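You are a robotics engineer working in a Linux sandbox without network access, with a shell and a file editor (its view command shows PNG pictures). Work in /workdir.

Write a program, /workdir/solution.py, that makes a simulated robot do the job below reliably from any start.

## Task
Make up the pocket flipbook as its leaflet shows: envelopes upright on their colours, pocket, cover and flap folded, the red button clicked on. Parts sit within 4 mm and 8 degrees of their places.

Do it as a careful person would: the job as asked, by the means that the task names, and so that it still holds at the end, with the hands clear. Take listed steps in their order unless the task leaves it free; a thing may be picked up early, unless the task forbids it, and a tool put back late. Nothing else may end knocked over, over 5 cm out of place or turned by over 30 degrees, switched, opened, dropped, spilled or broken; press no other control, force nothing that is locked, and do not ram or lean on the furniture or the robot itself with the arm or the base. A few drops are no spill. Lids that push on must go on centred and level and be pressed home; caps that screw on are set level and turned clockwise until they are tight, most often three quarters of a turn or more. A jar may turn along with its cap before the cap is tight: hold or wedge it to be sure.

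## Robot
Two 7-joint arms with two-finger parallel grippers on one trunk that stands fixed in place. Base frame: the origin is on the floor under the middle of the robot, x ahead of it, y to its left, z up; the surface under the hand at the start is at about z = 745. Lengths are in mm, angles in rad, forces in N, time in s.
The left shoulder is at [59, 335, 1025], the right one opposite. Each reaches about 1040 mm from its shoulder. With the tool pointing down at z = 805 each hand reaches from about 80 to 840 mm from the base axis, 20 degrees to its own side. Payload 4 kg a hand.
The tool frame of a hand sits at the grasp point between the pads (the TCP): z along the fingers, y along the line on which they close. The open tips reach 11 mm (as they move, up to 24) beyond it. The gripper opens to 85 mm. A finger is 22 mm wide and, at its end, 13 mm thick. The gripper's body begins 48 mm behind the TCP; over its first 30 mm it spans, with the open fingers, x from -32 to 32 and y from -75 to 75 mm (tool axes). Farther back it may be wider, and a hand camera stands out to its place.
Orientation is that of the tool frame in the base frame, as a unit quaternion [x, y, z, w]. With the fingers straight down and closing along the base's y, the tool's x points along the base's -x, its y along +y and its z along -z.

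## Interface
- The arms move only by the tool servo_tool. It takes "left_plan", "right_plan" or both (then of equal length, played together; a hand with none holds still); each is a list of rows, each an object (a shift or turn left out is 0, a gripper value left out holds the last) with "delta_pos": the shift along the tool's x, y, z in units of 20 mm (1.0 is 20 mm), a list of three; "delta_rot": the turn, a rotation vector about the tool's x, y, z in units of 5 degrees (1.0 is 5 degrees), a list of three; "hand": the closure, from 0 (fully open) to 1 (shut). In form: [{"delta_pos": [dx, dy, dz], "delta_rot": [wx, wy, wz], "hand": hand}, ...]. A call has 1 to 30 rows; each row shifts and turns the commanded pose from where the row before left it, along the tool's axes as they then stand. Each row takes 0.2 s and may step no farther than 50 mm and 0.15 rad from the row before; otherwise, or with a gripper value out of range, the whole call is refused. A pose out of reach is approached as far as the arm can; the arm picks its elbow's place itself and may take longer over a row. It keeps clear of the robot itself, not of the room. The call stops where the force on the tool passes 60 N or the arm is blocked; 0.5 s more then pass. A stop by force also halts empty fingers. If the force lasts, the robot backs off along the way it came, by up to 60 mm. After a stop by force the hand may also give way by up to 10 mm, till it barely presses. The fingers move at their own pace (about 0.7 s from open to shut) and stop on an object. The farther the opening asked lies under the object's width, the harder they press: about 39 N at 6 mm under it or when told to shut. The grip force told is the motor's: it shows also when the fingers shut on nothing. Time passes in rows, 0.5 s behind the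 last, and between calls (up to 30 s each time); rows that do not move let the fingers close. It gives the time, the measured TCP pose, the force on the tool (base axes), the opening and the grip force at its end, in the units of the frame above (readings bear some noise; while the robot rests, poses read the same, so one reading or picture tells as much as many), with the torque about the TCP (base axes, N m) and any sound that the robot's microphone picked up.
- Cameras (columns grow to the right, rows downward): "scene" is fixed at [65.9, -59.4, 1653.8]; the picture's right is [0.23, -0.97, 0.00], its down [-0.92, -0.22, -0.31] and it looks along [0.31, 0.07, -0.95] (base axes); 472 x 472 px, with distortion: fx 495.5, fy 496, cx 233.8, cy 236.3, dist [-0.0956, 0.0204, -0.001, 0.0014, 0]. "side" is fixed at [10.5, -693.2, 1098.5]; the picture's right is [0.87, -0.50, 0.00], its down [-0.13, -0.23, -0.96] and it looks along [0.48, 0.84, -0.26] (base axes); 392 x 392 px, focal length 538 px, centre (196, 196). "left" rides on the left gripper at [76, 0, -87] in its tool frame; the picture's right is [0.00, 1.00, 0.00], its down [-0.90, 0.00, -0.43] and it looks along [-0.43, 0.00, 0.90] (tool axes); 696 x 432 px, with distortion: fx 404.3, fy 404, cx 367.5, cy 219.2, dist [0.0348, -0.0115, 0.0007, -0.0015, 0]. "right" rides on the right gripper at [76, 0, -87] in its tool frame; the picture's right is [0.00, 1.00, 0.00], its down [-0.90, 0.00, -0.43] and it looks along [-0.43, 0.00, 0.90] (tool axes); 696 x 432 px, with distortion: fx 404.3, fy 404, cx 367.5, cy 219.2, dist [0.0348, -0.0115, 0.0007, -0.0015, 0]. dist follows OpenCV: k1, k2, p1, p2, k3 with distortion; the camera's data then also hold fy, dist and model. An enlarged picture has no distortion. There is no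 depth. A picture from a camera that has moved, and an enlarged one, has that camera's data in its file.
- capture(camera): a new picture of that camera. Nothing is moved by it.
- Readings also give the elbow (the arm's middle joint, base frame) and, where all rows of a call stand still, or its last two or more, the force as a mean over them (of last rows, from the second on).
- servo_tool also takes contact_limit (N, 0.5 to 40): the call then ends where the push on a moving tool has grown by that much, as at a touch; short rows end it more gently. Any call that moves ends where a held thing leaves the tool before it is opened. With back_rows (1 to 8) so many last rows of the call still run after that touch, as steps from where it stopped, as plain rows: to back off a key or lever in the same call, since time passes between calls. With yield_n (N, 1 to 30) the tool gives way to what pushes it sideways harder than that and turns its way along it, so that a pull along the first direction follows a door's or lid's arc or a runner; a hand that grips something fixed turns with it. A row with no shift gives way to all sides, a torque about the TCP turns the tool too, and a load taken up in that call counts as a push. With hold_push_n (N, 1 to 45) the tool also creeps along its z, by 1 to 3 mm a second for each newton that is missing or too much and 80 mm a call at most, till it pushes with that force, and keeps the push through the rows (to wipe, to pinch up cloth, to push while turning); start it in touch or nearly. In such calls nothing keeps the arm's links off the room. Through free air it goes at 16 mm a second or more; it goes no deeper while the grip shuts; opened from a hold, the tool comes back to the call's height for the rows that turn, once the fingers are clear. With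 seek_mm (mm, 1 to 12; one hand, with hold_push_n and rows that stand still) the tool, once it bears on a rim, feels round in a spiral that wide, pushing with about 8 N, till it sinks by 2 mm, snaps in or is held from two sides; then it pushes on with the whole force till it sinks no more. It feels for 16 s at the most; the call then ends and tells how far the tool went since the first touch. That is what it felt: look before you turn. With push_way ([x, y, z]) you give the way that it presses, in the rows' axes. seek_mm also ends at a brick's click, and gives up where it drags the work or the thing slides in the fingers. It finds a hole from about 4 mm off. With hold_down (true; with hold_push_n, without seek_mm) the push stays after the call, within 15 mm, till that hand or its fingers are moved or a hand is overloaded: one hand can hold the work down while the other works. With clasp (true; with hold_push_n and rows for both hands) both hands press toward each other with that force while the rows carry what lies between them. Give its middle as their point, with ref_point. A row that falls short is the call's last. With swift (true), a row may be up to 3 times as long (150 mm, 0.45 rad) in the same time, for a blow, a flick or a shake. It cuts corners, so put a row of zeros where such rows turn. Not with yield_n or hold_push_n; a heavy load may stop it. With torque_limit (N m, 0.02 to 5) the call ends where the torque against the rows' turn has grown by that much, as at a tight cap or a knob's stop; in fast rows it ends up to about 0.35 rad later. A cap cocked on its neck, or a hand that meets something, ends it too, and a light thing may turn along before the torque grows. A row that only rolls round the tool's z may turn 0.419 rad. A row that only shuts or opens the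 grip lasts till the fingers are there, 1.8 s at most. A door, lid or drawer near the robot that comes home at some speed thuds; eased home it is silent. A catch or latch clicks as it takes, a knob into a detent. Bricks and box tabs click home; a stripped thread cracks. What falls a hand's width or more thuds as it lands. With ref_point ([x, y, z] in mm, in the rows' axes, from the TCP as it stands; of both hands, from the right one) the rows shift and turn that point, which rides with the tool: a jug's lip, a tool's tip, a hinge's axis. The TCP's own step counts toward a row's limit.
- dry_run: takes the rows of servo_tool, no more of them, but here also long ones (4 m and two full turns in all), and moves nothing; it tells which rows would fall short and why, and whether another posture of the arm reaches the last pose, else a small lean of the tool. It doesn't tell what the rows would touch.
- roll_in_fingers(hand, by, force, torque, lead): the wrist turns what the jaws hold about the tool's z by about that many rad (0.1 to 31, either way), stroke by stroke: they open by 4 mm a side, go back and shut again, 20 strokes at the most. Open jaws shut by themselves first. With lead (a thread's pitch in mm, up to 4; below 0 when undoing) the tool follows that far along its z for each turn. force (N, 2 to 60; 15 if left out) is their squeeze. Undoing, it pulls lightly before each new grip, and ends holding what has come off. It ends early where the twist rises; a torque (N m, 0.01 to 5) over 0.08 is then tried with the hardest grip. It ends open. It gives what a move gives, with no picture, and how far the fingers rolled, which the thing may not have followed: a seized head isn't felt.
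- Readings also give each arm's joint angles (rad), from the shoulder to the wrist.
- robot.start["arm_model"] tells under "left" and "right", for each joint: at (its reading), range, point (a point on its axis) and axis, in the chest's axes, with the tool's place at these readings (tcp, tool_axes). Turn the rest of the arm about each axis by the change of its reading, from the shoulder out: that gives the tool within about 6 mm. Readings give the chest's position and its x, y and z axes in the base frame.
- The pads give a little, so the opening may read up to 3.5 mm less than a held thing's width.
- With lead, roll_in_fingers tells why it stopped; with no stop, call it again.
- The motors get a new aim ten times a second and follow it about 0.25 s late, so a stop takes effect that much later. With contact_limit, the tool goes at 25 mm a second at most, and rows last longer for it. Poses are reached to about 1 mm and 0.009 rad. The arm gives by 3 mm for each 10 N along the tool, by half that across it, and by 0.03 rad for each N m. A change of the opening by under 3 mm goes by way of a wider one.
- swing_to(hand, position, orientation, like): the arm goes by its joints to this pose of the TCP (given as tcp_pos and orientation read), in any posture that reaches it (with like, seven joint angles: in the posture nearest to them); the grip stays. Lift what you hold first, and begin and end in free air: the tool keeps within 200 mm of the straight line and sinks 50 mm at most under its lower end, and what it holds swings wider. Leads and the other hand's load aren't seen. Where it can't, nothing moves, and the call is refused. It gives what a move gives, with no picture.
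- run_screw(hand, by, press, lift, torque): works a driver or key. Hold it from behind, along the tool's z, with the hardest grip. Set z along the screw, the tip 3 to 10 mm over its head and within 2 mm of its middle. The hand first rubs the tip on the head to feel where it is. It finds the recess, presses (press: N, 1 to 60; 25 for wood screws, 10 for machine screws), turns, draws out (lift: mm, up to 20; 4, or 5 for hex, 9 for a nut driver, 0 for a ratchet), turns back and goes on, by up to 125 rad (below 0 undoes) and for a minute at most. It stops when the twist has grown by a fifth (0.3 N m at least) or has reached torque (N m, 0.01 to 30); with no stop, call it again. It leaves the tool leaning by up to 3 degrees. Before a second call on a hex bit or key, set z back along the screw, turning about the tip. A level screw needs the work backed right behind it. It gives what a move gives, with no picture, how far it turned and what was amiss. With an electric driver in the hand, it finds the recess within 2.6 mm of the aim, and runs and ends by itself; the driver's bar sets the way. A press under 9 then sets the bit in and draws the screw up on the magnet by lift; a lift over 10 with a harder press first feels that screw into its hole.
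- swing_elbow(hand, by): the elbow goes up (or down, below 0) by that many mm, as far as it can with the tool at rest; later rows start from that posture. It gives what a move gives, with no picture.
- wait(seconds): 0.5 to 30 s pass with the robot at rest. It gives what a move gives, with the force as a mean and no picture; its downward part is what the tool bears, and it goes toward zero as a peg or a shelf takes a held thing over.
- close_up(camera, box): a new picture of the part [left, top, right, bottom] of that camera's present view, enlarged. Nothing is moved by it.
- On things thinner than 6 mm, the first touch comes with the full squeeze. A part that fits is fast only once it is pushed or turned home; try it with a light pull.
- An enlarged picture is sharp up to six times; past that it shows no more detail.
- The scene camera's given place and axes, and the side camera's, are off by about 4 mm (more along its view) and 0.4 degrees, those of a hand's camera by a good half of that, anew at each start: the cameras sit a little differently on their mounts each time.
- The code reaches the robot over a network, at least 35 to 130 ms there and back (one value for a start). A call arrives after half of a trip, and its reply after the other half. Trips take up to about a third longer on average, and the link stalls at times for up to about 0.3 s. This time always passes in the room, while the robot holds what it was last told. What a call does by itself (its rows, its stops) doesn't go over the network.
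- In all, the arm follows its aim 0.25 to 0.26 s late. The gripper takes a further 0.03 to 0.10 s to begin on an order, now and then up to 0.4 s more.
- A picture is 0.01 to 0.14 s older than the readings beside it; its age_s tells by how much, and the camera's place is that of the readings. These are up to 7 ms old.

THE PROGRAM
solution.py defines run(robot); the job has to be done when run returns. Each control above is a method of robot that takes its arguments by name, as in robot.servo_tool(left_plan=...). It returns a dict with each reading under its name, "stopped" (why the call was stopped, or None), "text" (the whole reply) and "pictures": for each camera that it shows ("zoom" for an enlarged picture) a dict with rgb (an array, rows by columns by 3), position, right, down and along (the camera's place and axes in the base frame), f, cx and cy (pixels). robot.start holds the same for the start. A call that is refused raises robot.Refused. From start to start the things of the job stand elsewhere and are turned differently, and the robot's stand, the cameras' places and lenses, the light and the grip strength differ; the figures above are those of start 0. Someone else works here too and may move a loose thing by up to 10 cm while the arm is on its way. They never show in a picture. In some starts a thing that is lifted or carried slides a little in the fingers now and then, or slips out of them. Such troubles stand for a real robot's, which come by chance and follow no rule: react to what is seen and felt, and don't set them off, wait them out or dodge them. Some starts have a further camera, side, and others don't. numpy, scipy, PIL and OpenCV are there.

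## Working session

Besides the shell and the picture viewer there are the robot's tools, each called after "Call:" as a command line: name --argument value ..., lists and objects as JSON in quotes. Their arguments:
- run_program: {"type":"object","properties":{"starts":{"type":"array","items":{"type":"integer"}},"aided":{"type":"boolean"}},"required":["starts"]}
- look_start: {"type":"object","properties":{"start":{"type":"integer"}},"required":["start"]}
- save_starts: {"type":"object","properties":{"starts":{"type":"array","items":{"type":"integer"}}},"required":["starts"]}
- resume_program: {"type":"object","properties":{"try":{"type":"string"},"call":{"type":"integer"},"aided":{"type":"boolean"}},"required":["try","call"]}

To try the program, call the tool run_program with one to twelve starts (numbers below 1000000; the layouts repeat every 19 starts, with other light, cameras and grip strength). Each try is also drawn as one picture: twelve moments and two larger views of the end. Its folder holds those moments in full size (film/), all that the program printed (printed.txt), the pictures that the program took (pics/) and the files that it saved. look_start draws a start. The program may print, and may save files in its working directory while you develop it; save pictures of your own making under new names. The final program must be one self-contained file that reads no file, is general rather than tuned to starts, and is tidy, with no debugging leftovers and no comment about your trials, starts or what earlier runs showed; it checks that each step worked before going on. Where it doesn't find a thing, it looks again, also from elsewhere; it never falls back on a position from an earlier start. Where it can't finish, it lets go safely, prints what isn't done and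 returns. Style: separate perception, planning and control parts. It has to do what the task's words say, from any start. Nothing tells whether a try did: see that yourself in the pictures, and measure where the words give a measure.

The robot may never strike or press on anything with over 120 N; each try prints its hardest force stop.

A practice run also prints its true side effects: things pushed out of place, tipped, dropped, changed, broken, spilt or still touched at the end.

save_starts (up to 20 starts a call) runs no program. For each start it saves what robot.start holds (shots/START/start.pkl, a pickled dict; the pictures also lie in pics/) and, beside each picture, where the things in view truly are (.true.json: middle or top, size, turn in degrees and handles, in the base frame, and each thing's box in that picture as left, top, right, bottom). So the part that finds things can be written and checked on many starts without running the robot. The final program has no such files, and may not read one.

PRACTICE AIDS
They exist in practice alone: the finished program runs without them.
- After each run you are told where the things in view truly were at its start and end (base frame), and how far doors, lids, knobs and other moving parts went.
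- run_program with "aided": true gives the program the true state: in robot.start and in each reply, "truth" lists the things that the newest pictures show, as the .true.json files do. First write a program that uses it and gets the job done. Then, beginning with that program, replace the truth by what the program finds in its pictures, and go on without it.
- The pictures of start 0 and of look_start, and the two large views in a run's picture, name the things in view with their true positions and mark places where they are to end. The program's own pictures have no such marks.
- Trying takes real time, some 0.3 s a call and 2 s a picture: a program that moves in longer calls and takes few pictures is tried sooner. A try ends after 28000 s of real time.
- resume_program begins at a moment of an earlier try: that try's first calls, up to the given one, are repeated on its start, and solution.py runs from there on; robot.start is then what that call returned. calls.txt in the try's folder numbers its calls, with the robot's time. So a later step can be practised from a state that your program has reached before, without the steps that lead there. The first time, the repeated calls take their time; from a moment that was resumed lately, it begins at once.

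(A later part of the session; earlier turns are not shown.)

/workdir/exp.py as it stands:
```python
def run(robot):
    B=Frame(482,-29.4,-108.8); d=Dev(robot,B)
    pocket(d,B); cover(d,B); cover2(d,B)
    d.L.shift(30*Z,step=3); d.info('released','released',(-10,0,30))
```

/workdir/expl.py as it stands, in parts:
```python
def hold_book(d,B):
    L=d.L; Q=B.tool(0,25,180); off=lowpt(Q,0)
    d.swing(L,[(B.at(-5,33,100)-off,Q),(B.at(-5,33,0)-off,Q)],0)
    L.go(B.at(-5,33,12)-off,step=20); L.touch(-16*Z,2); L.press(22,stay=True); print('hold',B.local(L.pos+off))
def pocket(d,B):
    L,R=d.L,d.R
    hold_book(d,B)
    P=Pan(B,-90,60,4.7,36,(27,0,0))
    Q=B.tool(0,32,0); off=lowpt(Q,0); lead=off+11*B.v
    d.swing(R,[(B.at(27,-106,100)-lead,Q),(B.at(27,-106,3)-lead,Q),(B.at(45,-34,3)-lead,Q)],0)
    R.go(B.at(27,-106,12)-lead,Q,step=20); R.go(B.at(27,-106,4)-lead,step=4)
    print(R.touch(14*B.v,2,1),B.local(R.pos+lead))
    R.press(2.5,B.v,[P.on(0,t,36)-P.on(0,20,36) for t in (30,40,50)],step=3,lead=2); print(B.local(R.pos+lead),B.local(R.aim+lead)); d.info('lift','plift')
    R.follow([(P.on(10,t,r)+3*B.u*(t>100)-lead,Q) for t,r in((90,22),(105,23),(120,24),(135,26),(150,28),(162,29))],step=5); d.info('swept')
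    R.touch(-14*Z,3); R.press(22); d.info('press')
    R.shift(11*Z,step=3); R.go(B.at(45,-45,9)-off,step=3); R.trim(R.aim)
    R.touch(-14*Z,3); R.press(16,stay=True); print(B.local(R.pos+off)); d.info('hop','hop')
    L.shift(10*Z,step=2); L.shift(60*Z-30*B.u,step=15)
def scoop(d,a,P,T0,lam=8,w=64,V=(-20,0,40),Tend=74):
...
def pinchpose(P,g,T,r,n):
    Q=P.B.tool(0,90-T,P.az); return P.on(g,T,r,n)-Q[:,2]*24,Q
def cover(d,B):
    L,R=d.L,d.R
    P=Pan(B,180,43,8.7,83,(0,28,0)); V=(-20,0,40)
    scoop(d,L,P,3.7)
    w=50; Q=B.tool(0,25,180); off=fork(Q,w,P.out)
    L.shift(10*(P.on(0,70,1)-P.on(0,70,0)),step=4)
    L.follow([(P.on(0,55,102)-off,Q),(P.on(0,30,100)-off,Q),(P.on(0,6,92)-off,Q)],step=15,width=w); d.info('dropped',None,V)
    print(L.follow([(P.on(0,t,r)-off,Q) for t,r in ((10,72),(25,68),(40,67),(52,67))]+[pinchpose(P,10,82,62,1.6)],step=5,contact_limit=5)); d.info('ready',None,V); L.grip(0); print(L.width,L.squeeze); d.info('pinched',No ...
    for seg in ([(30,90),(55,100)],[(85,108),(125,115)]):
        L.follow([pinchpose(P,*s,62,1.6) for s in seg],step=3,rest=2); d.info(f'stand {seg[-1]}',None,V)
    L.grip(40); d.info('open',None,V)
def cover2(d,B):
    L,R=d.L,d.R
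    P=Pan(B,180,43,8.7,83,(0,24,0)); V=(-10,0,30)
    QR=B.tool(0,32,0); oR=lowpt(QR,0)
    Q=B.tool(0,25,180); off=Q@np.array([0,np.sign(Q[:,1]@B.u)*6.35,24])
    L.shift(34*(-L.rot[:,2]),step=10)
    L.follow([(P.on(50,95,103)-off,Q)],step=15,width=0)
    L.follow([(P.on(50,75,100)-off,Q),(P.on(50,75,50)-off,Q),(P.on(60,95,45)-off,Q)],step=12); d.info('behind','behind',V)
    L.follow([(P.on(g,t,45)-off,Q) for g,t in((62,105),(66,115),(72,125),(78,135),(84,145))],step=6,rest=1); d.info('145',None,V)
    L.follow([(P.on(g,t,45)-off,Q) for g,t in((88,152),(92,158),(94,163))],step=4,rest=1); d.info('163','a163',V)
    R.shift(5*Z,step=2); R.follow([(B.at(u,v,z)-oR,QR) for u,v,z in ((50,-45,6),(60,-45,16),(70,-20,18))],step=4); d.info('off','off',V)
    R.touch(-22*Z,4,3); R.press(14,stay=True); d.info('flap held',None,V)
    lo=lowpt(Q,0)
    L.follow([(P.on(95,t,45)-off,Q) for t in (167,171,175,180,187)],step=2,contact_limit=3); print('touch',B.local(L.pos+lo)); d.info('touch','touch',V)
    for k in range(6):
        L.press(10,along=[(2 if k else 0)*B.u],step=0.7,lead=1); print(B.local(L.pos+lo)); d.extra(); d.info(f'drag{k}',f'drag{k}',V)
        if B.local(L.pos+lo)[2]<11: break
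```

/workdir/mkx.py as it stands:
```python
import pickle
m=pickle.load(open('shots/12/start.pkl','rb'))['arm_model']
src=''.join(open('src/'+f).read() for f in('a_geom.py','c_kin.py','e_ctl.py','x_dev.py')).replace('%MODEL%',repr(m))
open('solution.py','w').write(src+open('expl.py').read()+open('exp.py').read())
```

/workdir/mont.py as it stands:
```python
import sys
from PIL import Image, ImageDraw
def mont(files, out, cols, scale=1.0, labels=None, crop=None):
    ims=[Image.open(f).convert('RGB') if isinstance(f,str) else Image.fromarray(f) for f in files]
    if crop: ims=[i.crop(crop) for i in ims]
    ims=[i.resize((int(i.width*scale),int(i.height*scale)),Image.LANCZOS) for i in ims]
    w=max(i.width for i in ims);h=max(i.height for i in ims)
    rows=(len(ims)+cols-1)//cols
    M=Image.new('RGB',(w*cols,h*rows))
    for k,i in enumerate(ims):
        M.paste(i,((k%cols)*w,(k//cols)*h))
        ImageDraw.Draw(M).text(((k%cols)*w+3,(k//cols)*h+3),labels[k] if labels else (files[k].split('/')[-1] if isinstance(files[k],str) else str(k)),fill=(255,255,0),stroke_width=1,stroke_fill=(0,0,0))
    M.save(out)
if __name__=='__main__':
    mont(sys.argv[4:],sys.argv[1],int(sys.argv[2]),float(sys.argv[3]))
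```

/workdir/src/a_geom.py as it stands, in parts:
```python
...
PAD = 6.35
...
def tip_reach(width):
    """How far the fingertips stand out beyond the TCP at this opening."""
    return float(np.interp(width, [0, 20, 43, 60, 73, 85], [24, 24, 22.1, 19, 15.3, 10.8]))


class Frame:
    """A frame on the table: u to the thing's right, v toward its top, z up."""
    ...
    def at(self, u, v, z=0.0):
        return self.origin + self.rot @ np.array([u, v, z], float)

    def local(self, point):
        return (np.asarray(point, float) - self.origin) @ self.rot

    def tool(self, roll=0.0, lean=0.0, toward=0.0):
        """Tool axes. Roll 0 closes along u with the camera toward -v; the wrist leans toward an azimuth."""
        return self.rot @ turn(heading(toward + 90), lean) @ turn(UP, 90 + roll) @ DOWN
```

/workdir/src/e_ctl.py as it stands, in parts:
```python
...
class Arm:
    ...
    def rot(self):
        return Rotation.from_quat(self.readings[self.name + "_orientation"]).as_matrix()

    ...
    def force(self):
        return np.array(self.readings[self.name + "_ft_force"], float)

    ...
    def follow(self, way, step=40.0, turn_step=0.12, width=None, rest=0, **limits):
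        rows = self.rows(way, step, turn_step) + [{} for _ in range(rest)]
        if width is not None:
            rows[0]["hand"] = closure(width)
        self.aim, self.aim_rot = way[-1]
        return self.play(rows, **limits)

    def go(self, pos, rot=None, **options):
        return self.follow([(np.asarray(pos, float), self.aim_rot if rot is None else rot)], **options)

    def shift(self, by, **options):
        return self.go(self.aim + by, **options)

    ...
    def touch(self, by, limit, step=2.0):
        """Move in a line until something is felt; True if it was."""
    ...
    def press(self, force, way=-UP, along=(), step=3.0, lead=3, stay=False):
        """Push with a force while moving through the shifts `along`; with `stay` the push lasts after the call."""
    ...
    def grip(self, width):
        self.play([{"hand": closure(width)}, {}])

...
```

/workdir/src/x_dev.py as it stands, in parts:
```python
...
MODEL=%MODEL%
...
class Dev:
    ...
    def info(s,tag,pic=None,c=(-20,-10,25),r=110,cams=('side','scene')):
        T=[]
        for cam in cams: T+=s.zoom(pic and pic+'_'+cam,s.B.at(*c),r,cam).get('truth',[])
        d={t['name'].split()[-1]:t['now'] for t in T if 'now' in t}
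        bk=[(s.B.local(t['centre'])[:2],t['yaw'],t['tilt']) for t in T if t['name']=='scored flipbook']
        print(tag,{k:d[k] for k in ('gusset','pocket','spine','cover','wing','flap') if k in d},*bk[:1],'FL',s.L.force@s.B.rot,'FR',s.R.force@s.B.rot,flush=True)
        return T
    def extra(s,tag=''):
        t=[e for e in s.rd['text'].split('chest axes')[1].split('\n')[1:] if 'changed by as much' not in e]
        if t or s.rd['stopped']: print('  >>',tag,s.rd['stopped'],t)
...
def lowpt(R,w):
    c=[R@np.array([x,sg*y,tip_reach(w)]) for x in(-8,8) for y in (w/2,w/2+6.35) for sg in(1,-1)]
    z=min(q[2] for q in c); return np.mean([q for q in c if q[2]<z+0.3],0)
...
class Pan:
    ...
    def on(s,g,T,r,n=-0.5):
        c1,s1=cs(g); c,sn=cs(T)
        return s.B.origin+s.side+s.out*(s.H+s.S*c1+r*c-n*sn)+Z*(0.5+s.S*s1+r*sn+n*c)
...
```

View /workdir/view/a.png

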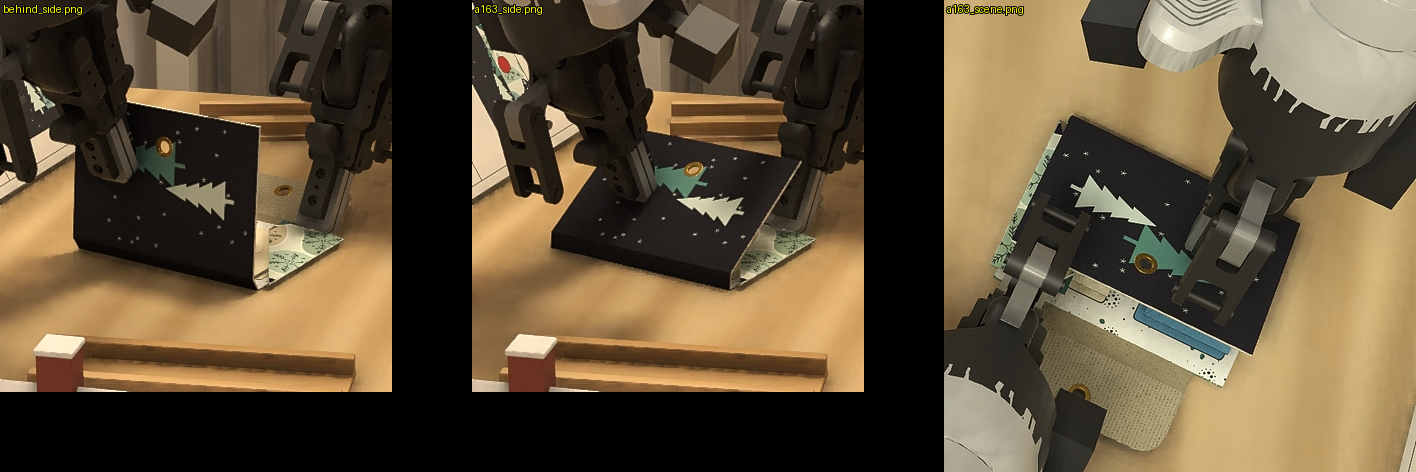

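```bash
cd /workdir
python3 - <<'EOF'
s=open('/workdir/expl.py').read()
s=s.replace("B.at(-5,33,","B.at(-12,40,")
s=s.replace("Q=B.tool(0,32,0); off=lowpt(Q,0); lead=off+11*B.v","Q=B.tool(90,30,0); off=lowpt(Q,0); lead=off+13*B.v")
s=s.replace("((90,22),(105,23),(120,24),(135,26),(150,28),(162,29))","((90,18),(105,21),(120,23),(135,26),(150,29),(162,31))")
s=s.replace("R.go(B.at(45,-45,9)-off,step=3)","R.go(B.at(50,-42,12)-off,step=3)").replace("R.touch(-14*Z,3); R.press(16","R.touch(-17*Z,3); R.press(16")
s=s.replace("for seg in ([(30,90),(55,100)],[(85,108),(125,115)]):","for seg in ([(30,89),(55,95)],[(85,100),(125,104)]):")
a=s.index('def cover2')
s=s[:a]+'''def cover2(d,B):
    L,R=d.L,d.R
    P=Pan(B,180,43,8.7,83,(0,26,0)); V=(-10,0,30)
    QR=B.tool(90,30,0); oR=lowpt(QR,0)
    Q=B.tool(0,25,180); off=Q@np.array([0,np.sign(Q[:,1]@B.u)*6.35,24])
    L.shift(34*(-L.rot[:,2]),step=10)
    L.follow([(P.on(50,80,103)-off,Q)],step=15,width=0)
    L.follow([(P.on(50,55,100)-off,Q),(P.on(50,52,70)-off,Q),(P.on(50,70,60)-off,Q),(P.on(55,90,60)-off,Q)],step=12); d.info('behind',None,V)
    print(L.follow([(P.on(*s)-off,Q) for s in((62,105,60),(66,115,58),(72,125,55),(78,135,52),(84,145,48),(88,152,46),(92,158,45),(94,162,45))],step=5,contact_limit=2.5)); d.info('162','a162',V)
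    R.shift(5*Z,step=2); R.follow([(B.at(u,v,z)-oR,QR) for u,v,z in ((56,-42,6),(66,-42,16),(72,-35,18))],step=4); d.info('off','off',V)
    R.touch(-22*Z,4,3); R.press(14,stay=True); d.info('flap held',None,V)
    lo=lowpt(Q,0)
    L.follow([(P.on(95,t,45)-off,Q) for t in (167,171,175,180,187)],step=2,contact_limit=3); L.aim_rot=Q; print('touch',B.local(L.pos+lo)); d.info('touch','touch',V)
    for k in range(6):
        L.press(10,along=[(2 if k else 0)*B.u],step=0.7,lead=1); print(B.local(L.pos+lo)); d.extra(); d.info(f'drag{k}',f'drag{k}',V)
        if B.local(L.pos+lo)[2]<11: break
'''
open('/workdir/expl.py','w').write(s)
s=open('/workdir/src/x_dev.py').read()
s=s.replace("""print(tag,{k:d[k] for k in ('gusset','pocket','spine','cover','wing','flap') if k in d},*bk[:1],'FL',s.L.force@s.B.rot,'FR',s.R.force@s.B.rot,flush=True)""","""print(tag,' '.join(f'{k[0]}{d[k]:.0f}' for k in ('gusset','pocket','spine','cover','wing','flap') if k in d),*(bk[0] if bk else ()),'FL',np.round(s.L.force@s.B.rot),'FR',np.round(s.R.force@s.B.rot),flush=True)""")
open('/workdir/src/x_dev.py','w').write(s)
EOF
python3 mkx.py
```

```text
(no output)
```

Call:
resume_program --try "014_start12" --call 74 --aided true

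```text
start 12: the program ran to its end; ended at 212 s after 88 calls; force stops 0; side effects: folio flap is still touched; picture: runs/034_start12/film.png
truly, at the start (base frame, mm): scored flipbook middle [481.0, -29.0, 755.0], turned -109.0 degrees; hook-backed envelope middle [483.0, 156.0, 759.0], turned -87.0 degrees; hook-backed envelope middle [431.0, -257.0, 759.0], turned -75.0 degrees; hook-backed envelope middle [514.0, -235.0, 759.0], turned -75.0 degrees; hook-backed envelope middle [397.0, 151.0, 759.0], turned -87.0 degrees; closure button middle [338.0, 53.0, 751.0], turned -123.0 degrees; snowy roof middle [472.0, 248.0, 775.0], turned -90.0 degrees; window wall middle [569.0, 280.0, 780.0], turned -90.0 degrees; tall fir half middle [631.0, 260.0, 797.0], turned -90.0 degrees; envelope rest middle [440.0, 153.0, 751.0], turned 3.0 degrees; gable wall middle [631.0, 344.0, 806.0], turned -90.0 degrees; scored flipbook cover middle [511.0, 60.0, 751.0], turned to 6.9 degrees (shut 90.0, open 0.0); short fir half middle [569.0, 364.0, 785.0], turned -90.0 degrees; battery tea light middle [370.0, 255.0, 763.0], turned -90.0 degrees; scored flipbook spine middle [496.0, 16.0, 746.0], turned to -0.0 degrees (shut 90.0, open 0.0); scored flipbook gusset middle [422.0, -9.0, 746.0], turned to -0.0 degrees (shut 90.0, open 0.0)
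truly, at the end (base frame, mm): scored flipbook middle [480.0, -33.0, 755.0], turned -109.0 degrees; hook-backed envelope middle [535.0, 35.0, 775.0], turned -109.0 degrees; hook-backed envelope middle [477.0, 54.0, 775.0], turned -109.0 degrees; hook-backed envelope middle [512.0, -42.0, 748.0], turned -109.0 degrees; hook-backed envelope middle [452.0, -22.0, 748.0], turned -109.0 degrees; closure button middle [338.0, 53.0, 751.0], turned -123.0 degrees; scored flipbook closure flap middle [457.0, -101.0, 746.0], turned to 1.2 degrees (shut 90.0, open 0.0); scored flipbook wing middle [464.0, -79.0, 746.0], turned to -1.3 degrees (shut 90.0, open 0.0); scored flipbook spine middle [495.0, 12.0, 746.0], turned to 4.3 degrees (shut 90.0, open 0.0); scored flipbook pocket middle [418.0, -24.0, 762.0], turned to 83.7 degrees (shut 90.0, open 0.0); scored flipbook cover middle [506.0, 46.0, 774.0], turned to 36.5 degrees (shut 90.0, open 0.0); scored flipbook gusset middle [421.0, -13.0, 746.0], turned to 17.1 degrees (shut 90.0, open 0.0); envelope rest middle [472.0, -246.0, 751.0], turned 15.0 degrees; envelope rest middle [440.0, 153.0, 751.0], turned 3.0 degrees; pocket flipbook leaflet middle [722.0, -27.0, 878.0], turned -99.0 degrees; snowy roof middle [472.0, 248.0, 775.0], turned -90.0 degrees
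truly, parts that move: scored flipbook cover turns from 90 (shut) to 0 (open) degrees: 6.9 at the start, 3.7 to 87.2 on the way, 36.5 at the end; scored flipbook spine turns from 90 (shut) to 0 (open) degrees: -0 at the start, -2.5 to 22.5 on the way, 4.3 at the end; scored flipbook gusset turns from 90 (shut) to 0 (open) degrees: -0 at the start, -0 to 38.6 on the way, 17.1 at the end; scored flipbook wing turns from 90 (shut) to 0 (open) degrees: 0.5 at the start, -5.4 to 5.3 on the way, -1.3 at the end; scored flipbook closure flap turns from 90 (shut) to 0 (open) degrees: 22 at the start, -0.3 to 22 on the way, 1.2 at the end; scored flipbook pocket turns from 90 (shut) to 0 (open) degrees: 20 at the start, 20 to 155.6 on the way, 83.7 at the end
swing left 80 0.76 [-0.15, 1.29, -1.55, 1.38, 1.01, 1.26, 2.29]
hold [-10.9  39.8   2.2]
swing right 60 0.52 [-0.34, 0.95, -1.51, 2.29, 1.53, 0.73, 2.29]
True [ 27.2 -99.5   4.7]
[ 27.2 -88.7  20.5] [ 27.  -88.5  19.4]
lift g9 p41 s0 c4 w0 f22 [-0.1 -1.1] -108.0 0 FL [-2. -5. 20.] FR [-1. -1.  1.]
swept g8 p151 s0 c4 w0 f22 [-0.1 -1.1] -108.0 0 FL [-2. -6. 21.] FR [ 1. -0.  0.]
press g39 p140 s0 c4 w0 f22 [-0.1 -1.1] -109.0 0 FL [-2. -5. 21.] FR [ 3.  1. 20.]
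[ 49.3 -41.9   2. ]
hop g25 p144 s0 c4 w-0 f22 [-0.1 -1.1] -109.0 0 FL [-1. -4. 20.] FR [ 5. -0. 18.]
swing left 60 0.68 [-0.15, 1.05, -1.28, 1.39, 0.9, 1.31, 2.38]
table [-141.1   28.6    1.1]
edge [-132.9   29.     0.6] [-5.   1.8  1.6]
edge g25 p144 s-0 c4 w-1 f22 [-0.4 -0.1] -109.0 0 FL [-5.  2.  2.] FR [ 3. -1. 17.]
[-67.8  28.5  74.9] 76.57997463612888
lift g25 p144 s13 c65 w-0 f22 [-0.4 -0.1] -109.0 0 FL [0. 0. 0.] FR [ 3. -0. 15.]
dropped g25 p144 s-2 c22 w-0 f22 [-0.4 -0.1] -109.0 0 FL [ 1. -1.  0.] FR [ 2. -1. 15.]
False
ready g25 p145 s8 c57 w1 f22 [0.6 0.2] -109.0 1 FL [-0. -1. -1.] FR [ 2. -1. 16.]
4.2 22.4
pinched g25 p144 s9 c74 w-1 f22 [-0.4 -0.1] -109.0 0 FL [-1.  0. -1.] FR [ 4.  0. 16.]
stand (55, 95) g25 p145 s14 c82 w2 f22 [0.6 0.2] -109.0 3 FL [-2. -2. -0.] FR [ 3. -1. 16.]
stand (125, 104) g25 p145 s22 c87 w3 f22 [0.6 0.2] -109.0 4 FL [-3.  1. -0.] FR [ 3. -1. 16.]
open g25 p145 s16 c81 w2 f22 [0.6 0.2] -109.0 3 FL [-0. -1. -1.] FR [ 2.  0. 15.]
behind g25 p144 s4 c39 w-1 f22 [0.6 0.2] -109.0 0 FL [ 0. -0. -0.] FR [ 3.  0. 15.]
False
162 g25 p144 s4 c39 w-1 f22 [0.6 0.2] -109.0 0 FL [0. 1. 1.] FR [ 2.  1. 15.]
off g17 p84 s4 c37 w-0 f22 [ 5.  -0.4] -108.0 0 FL [-0. -0. -1.] FR [-0.  0. -0.]
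flap held g17 p84 s4 c36 w-5 f5 [ 4.1 -0.7] -109.0 1 FL [ 1.  0. -1.] FR [ 3. -1. 16.]
touch [-9.4 25.7  4.5]
touch g17 p84 s4 c36 w-0 f0 [ 4.1 -0.7] -109.0 0 FL [0. 0. 0.] FR [ 0.  0. 14.]
[-9.5 25.6  3.4]
drag0 g17 p84 s4 c36 w0 f-0 [ 4.1 -0.7] -109.0 0 FL [-1. -2.  9.] FR [ 1. -0. 14.]
released g17 p84 s4 c36 w-1 f1 [ 4.1 -0.7] -109.0 0 FL [1. 0. 0.] FR [ 2. -1. 14.]
```

```bash
cd /workdir
cat > src/d_hand.py <<'EOF'

def box_points(x, y, z, gap):
    grids = [np.linspace(a, b, int(abs(b - a) / gap) + 2) for a, b in (x, y, z)]
    points = np.stack(np.meshgrid(*grids, indexing="ij"), -1)
    shell = np.ones(points.shape[:3], bool)
    shell[1:-1, 1:-1, 1:-1] = False
    return points[shell]


def tube_points(radius, z, gap):
    angles = np.linspace(0, 2 * np.pi, int(2 * np.pi * radius / gap))
    return np.array([[radius * np.cos(a), radius * np.sin(a), k]
                     for a in angles for k in np.linspace(*z, int(abs(z[1] - z[0]) / gap) + 2)])


@lru_cache(None)
def hand_points(width):
    """Points on the skin of the gripper, its camera and the wrist, in the tool's axes."""
    tip, half = tip_reach(width), width / 2
    finger = np.vstack([
        box_points((-11, 11), (half, half + PAD), (tip - 38, tip), 4),
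        box_points((-11, 11), (half + PAD, half + 13), (tip - 38, tip - 6.5), 4),
        box_points((-14.5, 14.5), (half, min(half + 33, 75)), (tip - 61, tip - 33), 7),
        box_points((-19, 19), (0, half / 2 + 17), (-70, tip - 58), 8),
        box_points((-14, 14), (58, 75), (-70, -33), 7),
        box_points((-14, 14), (40, 70), (-95, -70), 8)])
    return np.vstack([
        finger, finger * [1, -1, 1], box_points((-19, 19), (-42, 42), (-100, -50), 10),
        tube_points(38, (-165, -98), 12), tube_points(42, (-260, -165), 14), tube_points(50, (-360, -260), 16),
        box_points((-55, -30), (-18, 18), (-122, -80), 10), box_points((65, 100), (-16, 16), (-118, -82), 9),
        box_points((35, 70), (-6, 6), (-125, -103), 10), box_points((35, 80), (-50, 50), (-163, -135), 12)])
EOF
cat > hh.py <<'EOF'
exec(''.join(open('/workdir/src/'+f).read() for f in('a_geom.py','c_kin.py','d_hand.py','e_ctl.py','x_dev.py')).replace('%MODEL%','None'))
exec(open('/workdir/expl.py').read())
B=Frame(0,0,0,0)
def cl(p,Q,w=0): return p+hand_points(w)@Q.T
def gap(a,b):
    d,i=cKDTree(a).query(b); k=d.argmin(); return round(float(d[k]),1),np.round(b[k]).tolist()
def low(u,v,z,Q,w=0): return cl(B.at(u,v,z)-lowpt(Q,w),Q,w)
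EOF
python3 - <<'EOF'
exec(open('/workdir/hh.py').read())
QR=B.tool(90,30,0); QL=B.tool(0,25,180)
print('hold',gap(low(-12,40,3,QL),low(30,-45,4,QR)))
for v in (28,36):
  P=Pan(B,180,43,8.7,83,(0,v,0))
  for T in (96,100,104,110):
    p,Q=pinchpose(P,115,T,50,1.6)
    print(v,T,[gap(cl(p,Q,w),low(*r,QR)) for w,r in((4,(28,-46,4)),(4,(28,-46,14)),(40,(50,-42,1)))])
for T,r in((125,55),(145,48),(162,45),(180,45)):
    P=Pan(B,180,43,8.7,83,(0,26,0)); l=cl(P.on(90,T,r)-QL@np.array([0,np.sign(QL[0,1])*6.35,24]),QL)
    print(T,gap(l,low(50,-42,1,QR)),gap(l,low(72,-35,18,QR)))
EOF
```

```text
hold (14.1, [49.0, 30.0, 80.0])
28 96 [(12.2, [59.0, 24.0, 102.0]), (7.7, [53.0, 29.0, 101.0]), (30.9, [72.0, 0.0, 93.0])]
28 100 [(4.4, [56.0, 24.0, 96.0]), (1.2, [56.0, 24.0, 106.0]), (23.4, [72.0, 0.0, 93.0])]
28 104 [(1.6, [65.0, 24.0, 113.0]), (1.9, [50.0, 29.0, 96.0]), (15.2, [75.0, 16.0, 88.0])]
28 110 [(1.3, [77.0, 24.0, 106.0]), (1.5, [65.0, 24.0, 123.0]), (3.2, [72.0, 16.0, 83.0])]
36 96 [(12.3, [59.0, 24.0, 102.0]), (7.6, [53.0, 23.0, 101.0]), (32.7, [75.0, 33.0, 88.0])]
36 100 [(4.4, [56.0, 23.0, 96.0]), (1.4, [56.0, 23.0, 106.0]), (23.7, [75.0, 33.0, 88.0])]
36 104 [(1.3, [61.0, 23.0, 94.0]), (1.5, [50.0, 23.0, 96.0]), (15.1, [75.0, 33.0, 88.0])]
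36 110 [(1.4, [66.0, 23.0, 91.0]), (2.1, [55.0, 29.0, 93.0]), (2.5, [72.0, 33.0, 83.0])]
125 (43.6, [47.0, -24.0, 123.0]) (52.2, [69.0, -17.0, 140.0])
145 (38.7, [47.0, -24.0, 123.0]) (50.4, [69.0, -17.0, 140.0])
162 (37.2, [68.0, 0.0, 86.0]) (48.9, [86.0, 7.0, 96.0])
180 (28.9, [64.0, 0.0, 79.0]) (43.0, [81.0, 40.0, 78.0])
```

```bash
cd /workdir && python3 - <<'EOF'
exec(open('/workdir/hh.py').read())
QL=B.tool(0,25,180)
def covermax(R):
    for T in range(120,181):
        P=Pan(B,180,43,8.7,83,(0,0,0)); h=P.on(95,T,0,0); e=P.on(95,T,1,0)-h; n=P.on(95,T,0,1)-h
        d=R-h; r=d@e; k=d@n
        if ((abs(d[:,1])<61)&(r>0)&(r<85)&(k<1)&(k>-4)).any(): return T
for roll,lean in((90,30),(75,30),(65,30),(75,25),(75,35),(65,25)):
    QR=B.tool(roll,lean,0)
    print(roll,lean,'hold',gap(low(-5,35,3,QL),low(28,-42,4,QR))[0],'cover',[covermax(low(u,-42,1,QR)) for u in (44,47,50,53)],'low',np.round(low(0,0,0,QR)[np.linalg.norm(low(0,0,0,QR),axis=1)>50][:,2].min()),end=' ')
    P=Pan(B,180,43,8.7,83,(0,30,0))
    for T in (100,106,112):
        p,Q=pinchpose(P,115,T,50,1.6)
        print(T,[gap(cl(p,Q,w),low(*r,QR))[0] for w,r in((4,(28,-44,4)),(4,(28,-44,14)))],end=' ')
    print()
EOF
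```

```text
90 30 hold 6.2 cover [165, 168, 170, 173] low 30.0 100 [4.4, 1.2] 106 [2.4, 1.4] 112 [1.8, 1.2] 
75 30 hold 21.5 cover [161, 164, 166, 169] low 31.0 100 [18.0, 13.0] 106 [5.5, 2.5] 112 [1.4, 1.3] 
65 30 hold 26.2 cover [154, 161, 164, 166] low 30.0 100 [20.5, 19.6] 106 [10.1, 7.5] 112 [1.9, 2.5] 
75 25 hold 14.8 cover [156, 162, 165, 167] low 32.0 100 [10.0, 6.3] 106 [1.2, 1.5] 112 [1.2, 0.6] 
75 35 hold 28.4 cover [163, 166, 168, 170] low 29.0 100 [25.2, 20.4] 106 [13.3, 7.9] 112 [1.9, 1.9] 
65 25 hold 22.5 cover [151, 155, 162, 164] low 33.0 100 [15.6, 13.5] 106 [3.0, 1.8] 112 [1.8, 1.5] 
```

```bash
cd /workdir && python3 - <<'EOF'
s=open('/workdir/expl.py').read()
s=s.replace("B.at(-12,40,","B.at(-4,35,")
s=s.replace("Q=B.tool(90,30,0); off=lowpt(Q,0); lead=off+13*B.v","Q=B.tool(75,32,0); off=lowpt(Q,0); lead=off+13.5*B.v")
s=s.replace("QR=B.tool(90,30,0)","QR=B.tool(75,32,0)")
s=s.replace("(27,0,0))","(33,0,0))").replace("B.at(27,-106","B.at(33,-106").replace("+3*B.u*(t>100)","-5*B.u*(t>100)")
a=s.index("    R.touch(-14*Z,3); R.press(22)"); b=s.index("    L.shift(10*Z,step=2)")
s=s[:a]+"    R.touch(-14*Z,3); R.press(25,stay=True); print(B.local(R.pos+off)); d.info('press')\n"+s[b:]
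s=s.replace("(0,28,0)","(0,30,0)")
s=s.replace("((10,72),(25,68),(40,67),(52,67))]+[pinchpose(P,10,82,62,1.6)]","((10,72),(25,66),(40,62),(52,58))]+[pinchpose(P,10,80,50,1.6)]")
a=s.index("    for seg in ([(30,89)"); b=s.index("def cover2")
s=s[:a]+'''    for seg in ([(30,90),(55,97)],[(85,100),(115,100)]):
        L.follow([pinchpose(P,*s,50,1.6) for s in seg],step=3,rest=2); d.info(f'stand {seg[-1]}',None,V)
    L.follow([pinchpose(P,80,98,50,1.6)],step=3)
    QR=B.tool(75,32,0); oR=lowpt(QR,0)
    R.shift(12*Z,step=3); R.go(B.at(50,-40,12)-oR,step=4); d.info('hop',None,V)
    R.touch(-17*Z,3); R.press(14,stay=True); print(B.local(R.pos+oR)); d.info('hopped',None,V)
    L.grip(40); d.info('open',None,V)
'''+s[b:]
s=s.replace("L.shift(34*(-L.rot[:,2]),step=10)","L.shift(46*(-L.rot[:,2]),step=10)")
open('/workdir/expl.py','w').write(s)
EOF
sed -i "s/'c_kin.py','e_ctl.py'/'c_kin.py','d_hand.py','e_ctl.py'/" mkx.py; python3 mkx.py
```

```text
(no output)
```

Call:
resume_program --try "014_start12" --call 74 --aided true

```text
start 12: the program ran to its end; ended at 218 s after 103 calls; force stops 0; side effects: folio cover is still touched; folio flap is still touched; picture: runs/035_start12/film.png
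truly, at the start (base frame, mm): scored flipbook middle [481.0, -29.0, 755.0], turned -109.0 degrees; hook-backed envelope middle [483.0, 156.0, 759.0], turned -87.0 degrees; hook-backed envelope middle [431.0, -257.0, 759.0], turned -75.0 degrees; hook-backed envelope middle [514.0, -235.0, 759.0], turned -75.0 degrees; hook-backed envelope middle [397.0, 151.0, 759.0], turned -87.0 degrees; closure button middle [338.0, 53.0, 751.0], turned -123.0 degrees; snowy roof middle [472.0, 248.0, 775.0], turned -90.0 degrees; window wall middle [569.0, 280.0, 780.0], turned -90.0 degrees; tall fir half middle [631.0, 260.0, 797.0], turned -90.0 degrees; envelope rest middle [440.0, 153.0, 751.0], turned 3.0 degrees; gable wall middle [631.0, 344.0, 806.0], turned -90.0 degrees; scored flipbook cover middle [511.0, 60.0, 751.0], turned to 6.9 degrees (shut 90.0, open 0.0); short fir half middle [569.0, 364.0, 785.0], turned -90.0 degrees; battery tea light middle [370.0, 255.0, 763.0], turned -90.0 degrees; scored flipbook spine middle [496.0, 16.0, 746.0], turned to -0.0 degrees (shut 90.0, open 0.0); scored flipbook gusset middle [422.0, -9.0, 746.0], turned to -0.0 degrees (shut 90.0, open 0.0)
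truly, at the end (base frame, mm): scored flipbook middle [482.0, -35.0, 755.0], turned -109.0 degrees; hook-backed envelope middle [513.0, -42.0, 776.0], turned 71.0 degrees; hook-backed envelope middle [455.0, -21.0, 775.0], turned 71.0 degrees; hook-backed envelope middle [515.0, -43.0, 748.0], turned -109.0 degrees; hook-backed envelope middle [455.0, -23.0, 748.0], turned -109.0 degrees; closure button middle [338.0, 53.0, 751.0], turned -123.0 degrees; scored flipbook cover middle [484.0, -30.0, 777.0], turned to 27.3 degrees (shut 90.0, open 0.0); scored flipbook closure flap middle [459.0, -102.0, 746.0], turned to 0.9 degrees (shut 90.0, open 0.0); scored flipbook wing middle [467.0, -81.0, 746.0], turned to -0.8 degrees (shut 90.0, open 0.0); scored flipbook pocket middle [420.0, -25.0, 761.0], turned to 94.4 degrees (shut 90.0, open 0.0); scored flipbook spine middle [496.0, 4.0, 750.0], turned to 118.2 degrees (shut 90.0, open 0.0); scored flipbook gusset middle [423.0, -14.0, 746.0], turned to 5.6 degrees (shut 90.0, open 0.0); envelope rest middle [472.0, -246.0, 751.0], turned 15.0 degrees; envelope rest middle [440.0, 153.0, 751.0], turned 3.0 degrees; pocket flipbook leaflet middle [722.0, -27.0, 878.0], turned -99.0 degrees; snowy roof middle [472.0, 248.0, 775.0], turned -90.0 degrees
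truly, parts that move: scored flipbook cover turns from 90 (shut) to 0 (open) degrees: 6.9 at the start, 3.7 to 67.4 on the way, 27.3 at the end; scored flipbook spine turns from 90 (shut) to 0 (open) degrees: -0 at the start, -0.1 to 156.6 on the way, 118.2 at the end; scored flipbook gusset turns from 90 (shut) to 0 (open) degrees: -0 at the start, -0 to 16.7 on the way, 5.6 at the end; scored flipbook wing turns from 90 (shut) to 0 (open) degrees: 0.5 at the start, -1.7 to 1.2 on the way, -0.8 at the end; scored flipbook closure flap turns from 90 (shut) to 0 (open) degrees: 22 at the start, -0.3 to 22 on the way, 0.9 at the end; scored flipbook pocket turns from 90 (shut) to 0 (open) degrees: 20 at the start, 20 to 158.1 on the way, 94.4 at the end
e [ 33.  -95.4   5. ]
[ 33.1 -84.8  20.2] [ 33.  -84.6  19.4]
lift g9 p38 s0 c4 w0 f22 [0.6 0.2] -108.0 0 FL [-2. -5. 21.] FR [-1. -1.  0.]
swept g9 p144 s0 c4 w0 f22 [0.6 0.2] -108.0 0 FL [-3. -5. 21.] FR [ 1. -0.  0.]
[ 28.9 -47.2   4.5]
press g16 p155 s0 c4 w0 f22 [0.6 0.2] -108.0 0 FL [-2. -4. 22.] FR [ 6.  1. 23.]
swing left 60 0.67 [-0.15, 1.05, -1.28, 1.38, 0.9, 1.32, 2.38]
table [-140.9   29.3    1.1]
edge [-132.8   29.5    0.5] [-4.1 -0.9  0.4]
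edge g13 p158 s0 c4 w1 f22 [0.6 0.2] -108.0 0 FL [-4. -1.  0.] FR [ 6.  1. 25.]
[-66.9  29.1  75.4] 76.88032146221168
lift g13 p158 s14 c64 w1 f22 [0.6 0.2] -109.0 0 FL [-0. -1. -0.] FR [ 5. -0. 24.]
dropped g13 p158 s0 c22 w1 f22 [0.6 0.2] -109.0 0 FL [0. 0. 0.] FR [ 6.  1. 26.]
False
ready g12 p158 s9 c55 w1 f22 [0.6 0.2] -109.0 0 FL [-0.  0. -0.] FR [ 5. -0. 26.]
3.9 21.8
pinched g12 p158 s13 c67 w1 f22 [0.6 0.2] -109.0 0 FL [ 1. -2. -0.] FR [ 5.  1. 24.]
stand (55, 97) g12 p158 s59 c38 w1 f22 [0.6 0.2] -109.0 0 FL [-1. -3. -2.] FR [ 3.  1. 25.]
stand (115, 100) g12 p158 s93 c8 w1 f22 [0.2 1.1] -109.0 0 FL [-2. -5. -1.] FR [ 4.  0. 24.]
hop g8 p154 s58 c40 w1 f22 [4.  2.4] -109.0 1 FL [-0. -0. -0.] FR [-0. -1.  1.]
[ 49.4 -39.3   1.6]
hopped g14 p154 s61 c37 w1 f22 [3.1 2.1] -109.0 1 FL [-0.  1. -0.] FR [ 3.  0. 13.]
open g15 p153 s53 c33 w0 f22 [3.1 2.1] -109.0 0 FL [ 1. -0.  0.] FR [ 2.  1. 13.]
behind g16 p153 s56 c34 w0 f22 [3.1 2.1] -109.0 0 FL [-1.  0.  0.] FR [ 1. -0. 13.]
False
162 g16 p152 s105 c59 w0 f22 [3.1 2.1] -109.0 0 FL [-1.  0.  0.] FR [ 2.  1. 14.]
off g7 p133 s107 c54 w0 f22 [4.4 1.5] -108.0 0 FL [0. 0. 1.] FR [ 0. -1.  0.]
flap held g7 p132 s108 c53 w-2 f2 [4.4 1.5] -108.0 0 FL [-1.  0.  0.] FR [ 5. -2. 14.]
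touch [-9.4 24.9 14.5]
touch g9 p148 s116 c53 w-1 f1 [4.4 1.5] -108.0 0 FL [-0. -0.  1.] FR [ 4. -1. 13.]
[-8.7 25.  13.5]
drag0 g9 p148 s122 c46 w-0 f-0 [4.4 1.5] -108.0 0 FL [-1.  0.  8.] FR [ 3. -1. 13.]
[-6.5 25.  12.1]
drag1 g9 p149 s146 c19 w0 f-0 [4.4 1.5] -108.0 0 FL [ 1. -1.  9.] FR [ 3. -2. 13.]
[-5.6 25.2 11.2]
drag2 g9 p156 s156 c7 w0 f-0 [4.4 1.5] -108.0 0 FL [-1. -2. 10.] FR [ 4. -1. 14.]
[-5.5 25.3 11.2]
drag3 g9 p156 s156 c7 w0 f-0 [4.4 1.5] -109.0 0 FL [-4. -1. 11.] FR [ 4. -1. 14.]
[-5.4 25.3 11.2]
drag4 g9 p156 s156 c7 w0 f-0 [4.4 1.5] -109.0 0 FL [-6. -2.  9.] FR [ 3. -1. 13.]
[-4.9 25.6 11.4]
drag5 g9 p156 s157 c7 w0 f-0 [5.3 1.8] -109.0 0 FL [-10.  -2.  11.] FR [ 3. -1. 14.]
released g6 p94 s118 c27 w-1 f1 [5.3 1.8] -109.0 0 FL [ 1.  0. -0.] FR [ 3. -2. 15.]
```

```bash
cd /workdir
python3 - <<'EOF'
s=open('/workdir/expl.py').read()
s=s.replace("((90,18),(105,21),(120,23),(135,26),(150,29),(162,31))","((90,18),(105,22),(120,26),(135,30),(150,35),(164,39))")
s=s.replace("[pinchpose(P,10,80,50,1.6)]","[pinchpose(P,10,86,50,1.6)]").replace("[(30,90),(55,97)],[(85,100),(115,100)]","[(30,94),(55,99)],[(85,100),(108,100)]").replace("pinchpose(P,80,98,50,1.6)","pinchpose(P,58,98,50,1.6)")
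a=s.index("    for k in range(6):\n        L.press(10")
s=s[:a]+'''    search(d,L,lo,11.5,V)
def search(d,a,lo,seat,V,f=8):
    B=d.B; a.press(f); u0=B.local(a.pos+lo)[0]; print(B.local(a.pos+lo)); d.info('pressed','pressed',V)
    for k,goal in enumerate((-1.5,1.5,-3,3,-4.5,4.5)):
        if B.local(a.pos+lo)[2]<seat: break
        a.press(f,along=[(u0+goal-B.local(a.pos+lo)[0])*1.2*B.u],step=0.4,lead=1); print(goal,B.local(a.pos+lo)); d.info(f'drag{k}',f'drag{k}',V)
'''
open('/workdir/expl.py','w').write(s)
EOF
python3 mkx.py
```

```text
(no output)
```

Call:
resume_program --try "014_start12" --call 74 --aided true

```text
start 12: the program ran to its end; ended at 211 s after 91 calls; force stops 0; side effects: folio cover is still touched; folio flap is still touched; picture: runs/036_start12/film.png
truly, at the start (base frame, mm): scored flipbook middle [481.0, -29.0, 755.0], turned -109.0 degrees; hook-backed envelope middle [483.0, 156.0, 759.0], turned -87.0 degrees; hook-backed envelope middle [431.0, -257.0, 759.0], turned -75.0 degrees; hook-backed envelope middle [514.0, -235.0, 759.0], turned -75.0 degrees; hook-backed envelope middle [397.0, 151.0, 759.0], turned -87.0 degrees; closure button middle [338.0, 53.0, 751.0], turned -123.0 degrees; snowy roof middle [472.0, 248.0, 775.0], turned -90.0 degrees; window wall middle [569.0, 280.0, 780.0], turned -90.0 degrees; tall fir half middle [631.0, 260.0, 797.0], turned -90.0 degrees; envelope rest middle [440.0, 153.0, 751.0], turned 3.0 degrees; gable wall middle [631.0, 344.0, 806.0], turned -90.0 degrees; scored flipbook cover middle [511.0, 60.0, 751.0], turned to 6.9 degrees (shut 90.0, open 0.0); short fir half middle [569.0, 364.0, 785.0], turned -90.0 degrees; battery tea light middle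 [370.0, 255.0, 763.0], turned -90.0 degrees; scored flipbook spine middle [496.0, 16.0, 746.0], turned to -0.0 degrees (shut 90.0, open 0.0); scored flipbook gusset middle [422.0, -9.0, 746.0], turned to -0.0 degrees (shut 90.0, open 0.0)
truly, at the end (base frame, mm): scored flipbook middle [482.0, -32.0, 755.0], turned -108.0 degrees; hook-backed envelope middle [515.0, -33.0, 779.0], turned 72.0 degrees; hook-backed envelope middle [456.0, -12.0, 779.0], turned 72.0 degrees; hook-backed envelope middle [515.0, -41.0, 748.0], turned -108.0 degrees; hook-backed envelope middle [455.0, -21.0, 748.0], turned -109.0 degrees; closure button middle [338.0, 53.0, 751.0], turned -123.0 degrees; scored flipbook cover middle [485.0, -22.0, 781.0], turned to 55.1 degrees (shut 90.0, open 0.0); scored flipbook closure flap middle [459.0, -100.0, 746.0], turned to 0.9 degrees (shut 90.0, open 0.0); scored flipbook wing middle [467.0, -78.0, 746.0], turned to -0.9 degrees (shut 90.0, open 0.0); scored flipbook pocket middle [422.0, -24.0, 762.0], turned to 83.7 degrees (shut 90.0, open 0.0); scored flipbook spine middle [496.0, 9.0, 751.0], turned to 86.3 degrees (shut 90.0, open 0.0); scored flipbook gusset middle [423.0, -13.0, 747.0], turned to 24.6 degrees (shut 90.0, open 0.0); envelope rest middle [472.0, -246.0, 751.0], turned 15.0 degrees; envelope rest middle [440.0, 153.0, 751.0], turned 3.0 degrees; pocket flipbook leaflet middle [722.0, -27.0, 878.0], turned -99.0 degrees; snowy roof middle [472.0, 248.0, 775.0], turned -90.0 degrees
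truly, parts that move: scored flipbook cover turns from 90 (shut) to 0 (open) degrees: 6.9 at the start, 3.7 to 79.1 on the way, 55.1 at the end; scored flipbook spine turns from 90 (shut) to 0 (open) degrees: -0 at the start, -0.1 to 107.3 on the way, 86.3 at the end; scored flipbook gusset turns from 90 (shut) to 0 (open) degrees: -0 at the start, -0 to 45.2 on the way, 24.6 at the end; scored flipbook wing turns from 90 (shut) to 0 (open) degrees: 0.5 at the start, -2 to 0.9 on the way, -0.9 at the end; scored flipbook closure flap turns from 90 (shut) to 0 (open) degrees: 22 at the start, -0.1 to 22 on the way, 0.9 at the end; scored flipbook pocket turns from 90 (shut) to 0 (open) degrees: 20 at the start, 20 to 155.7 on the way, 83.7 at the end
swing left 80 0.76 [-0.15, 1.29, -1.55, 1.39, 1.02, 1.25, 2.26]
hold [-2.8 35.   2.4]
swing right 60 0.38 [-0.36, 0.94, -1.52, 2.34, 1.61, 0.7, 1.96]
True [ 32.8 -95.2   4.6]
[ 32.9 -84.7  20.4] [ 33.  -84.4  19.4]
lift g9 p40 s0 c4 w0 f22 [0.6 0.2] -109.0 0 FL [-2. -4. 21.] FR [-0. -1.  0.]
swept g8 p148 s0 c4 w0 f22 [0.6 0.2] -109.0 0 FL [-1. -5. 21.] FR [-1.  0.  0.]
[ 28.9 -38.1   4.8]
press g40 p138 s0 c4 w0 f22 [0.6 0.2] -109.0 0 FL [-1. -4. 20.] FR [ 5.  2. 20.]
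swing left 60 0.67 [-0.15, 1.05, -1.28, 1.38, 0.9, 1.32, 2.38]
table [-140.7   30.1    1.5]
edge [-132.9   29.4    0.8] [-5.8 -0.1  1.7]
edge g45 p135 s0 c4 w1 f22 [0.6 0.2] -109.0 0 FL [-6. -0.  2.] FR [ 8.  2. 26.]
[-67.2  29.1  75.8] 77.33526674329366
lift g45 p134 s16 c63 w1 f22 [-0.4 -0.1] -109.0 0 FL [-0. -0. -1.] FR [ 7.  1. 26.]
dropped g45 p134 s1 c21 w1 f22 [-0.4 -0.1] -109.0 0 FL [-1.  1. -1.] FR [ 6.  3. 26.]
False
ready g45 p134 s12 c58 w1 f22 [-0.4 -0.1] -109.0 0 FL [-0.  0. -0.] FR [ 6.  2. 26.]
3.9 21.4
pinched g45 p134 s13 c74 w1 f22 [-0.4 -0.1] -109.0 0 FL [-0. -1. -0.] FR [ 5.  2. 26.]
stand (55, 99) g45 p134 s56 c44 w1 f22 [-0.4 -0.1] -109.0 0 FL [-1. -4. -1.] FR [ 5.  1. 27.]
stand (108, 100) g45 p134 s96 c6 w1 f22 [-0.4 -0.1] -109.0 0 FL [-3. -5.  2.] FR [ 6.  2. 27.]
hop g32 p131 s57 c41 w1 f22 [-0.1  2.1] -109.0 0 FL [-0. -0.  0.] FR [0. 1. 1.]
[ 50.  -39.2   1.4]
hopped g32 p137 s59 c39 w-0 f22 [-0.1  2.1] -109.0 0 FL [1. 0. 0.] FR [ 3. -1. 14.]
open g32 p137 s52 c34 w-1 f22 [-0.1  2.1] -109.0 0 FL [ 0. -0. -0.] FR [ 3. -1. 13.]
behind g32 p137 s57 c35 w-1 f22 [-0.1  2.1] -109.0 0 FL [ 0.  0. -1.] FR [ 3. -0. 13.]
False
162 g32 p137 s100 c64 w-0 f22 [-0.1  2.1] -109.0 0 FL [-1. -0.  1.] FR [ 3. -0. 15.]
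off g28 p115 s101 c60 w-0 f22 [2.5 0.8] -108.0 0 FL [-0. -1.  1.] FR [0. 0. 0.]
flap held g28 p114 s102 c60 w-2 f2 [2.5 0.8] -108.0 0 FL [-1. -1.  0.] FR [ 3. -1. 15.]
touch [-9.9 25.3 14.9]
touch g31 p130 s107 c64 w-1 f1 [2.5 0.8] -108.0 0 FL [ 1. -1.  0.] FR [ 4. -1. 14.]
[-9.9 25.2 13.9]
pressed g31 p131 s106 c64 w0 f-0 [2.5 0.8] -108.0 0 FL [-1. -0.  8.] FR [ 4. -1. 14.]
-1.5 [-12.1  25.2  10.9]
drag0 g35 p139 s100 c79 w-0 f0 [2.5 0.8] -108.0 0 FL [-1.  1.  4.] FR [ 3. -2. 15.]
released g25 p84 s86 c55 w-1 f1 [2.5 0.8] -108.0 0 FL [-0. -0.  0.] FR [ 4. -1. 15.]
```

```bash
cd /workdir && tail -8 runs/036_start12/calls.txt; python3 mont.py view/a.png 3 1.0 runs/036_start12/{pressed,drag0}_side.png runs/036_start12/drag0_scene.png
```

```text
158 204.8 s close_up
159 205.1 s close_up
160 207.1 s servo_tool
161 207.1 s close_up
162 207.4 s close_up
163 210.2 s servo_tool
164 210.3 s close_up
165 210.5 s close_up
```

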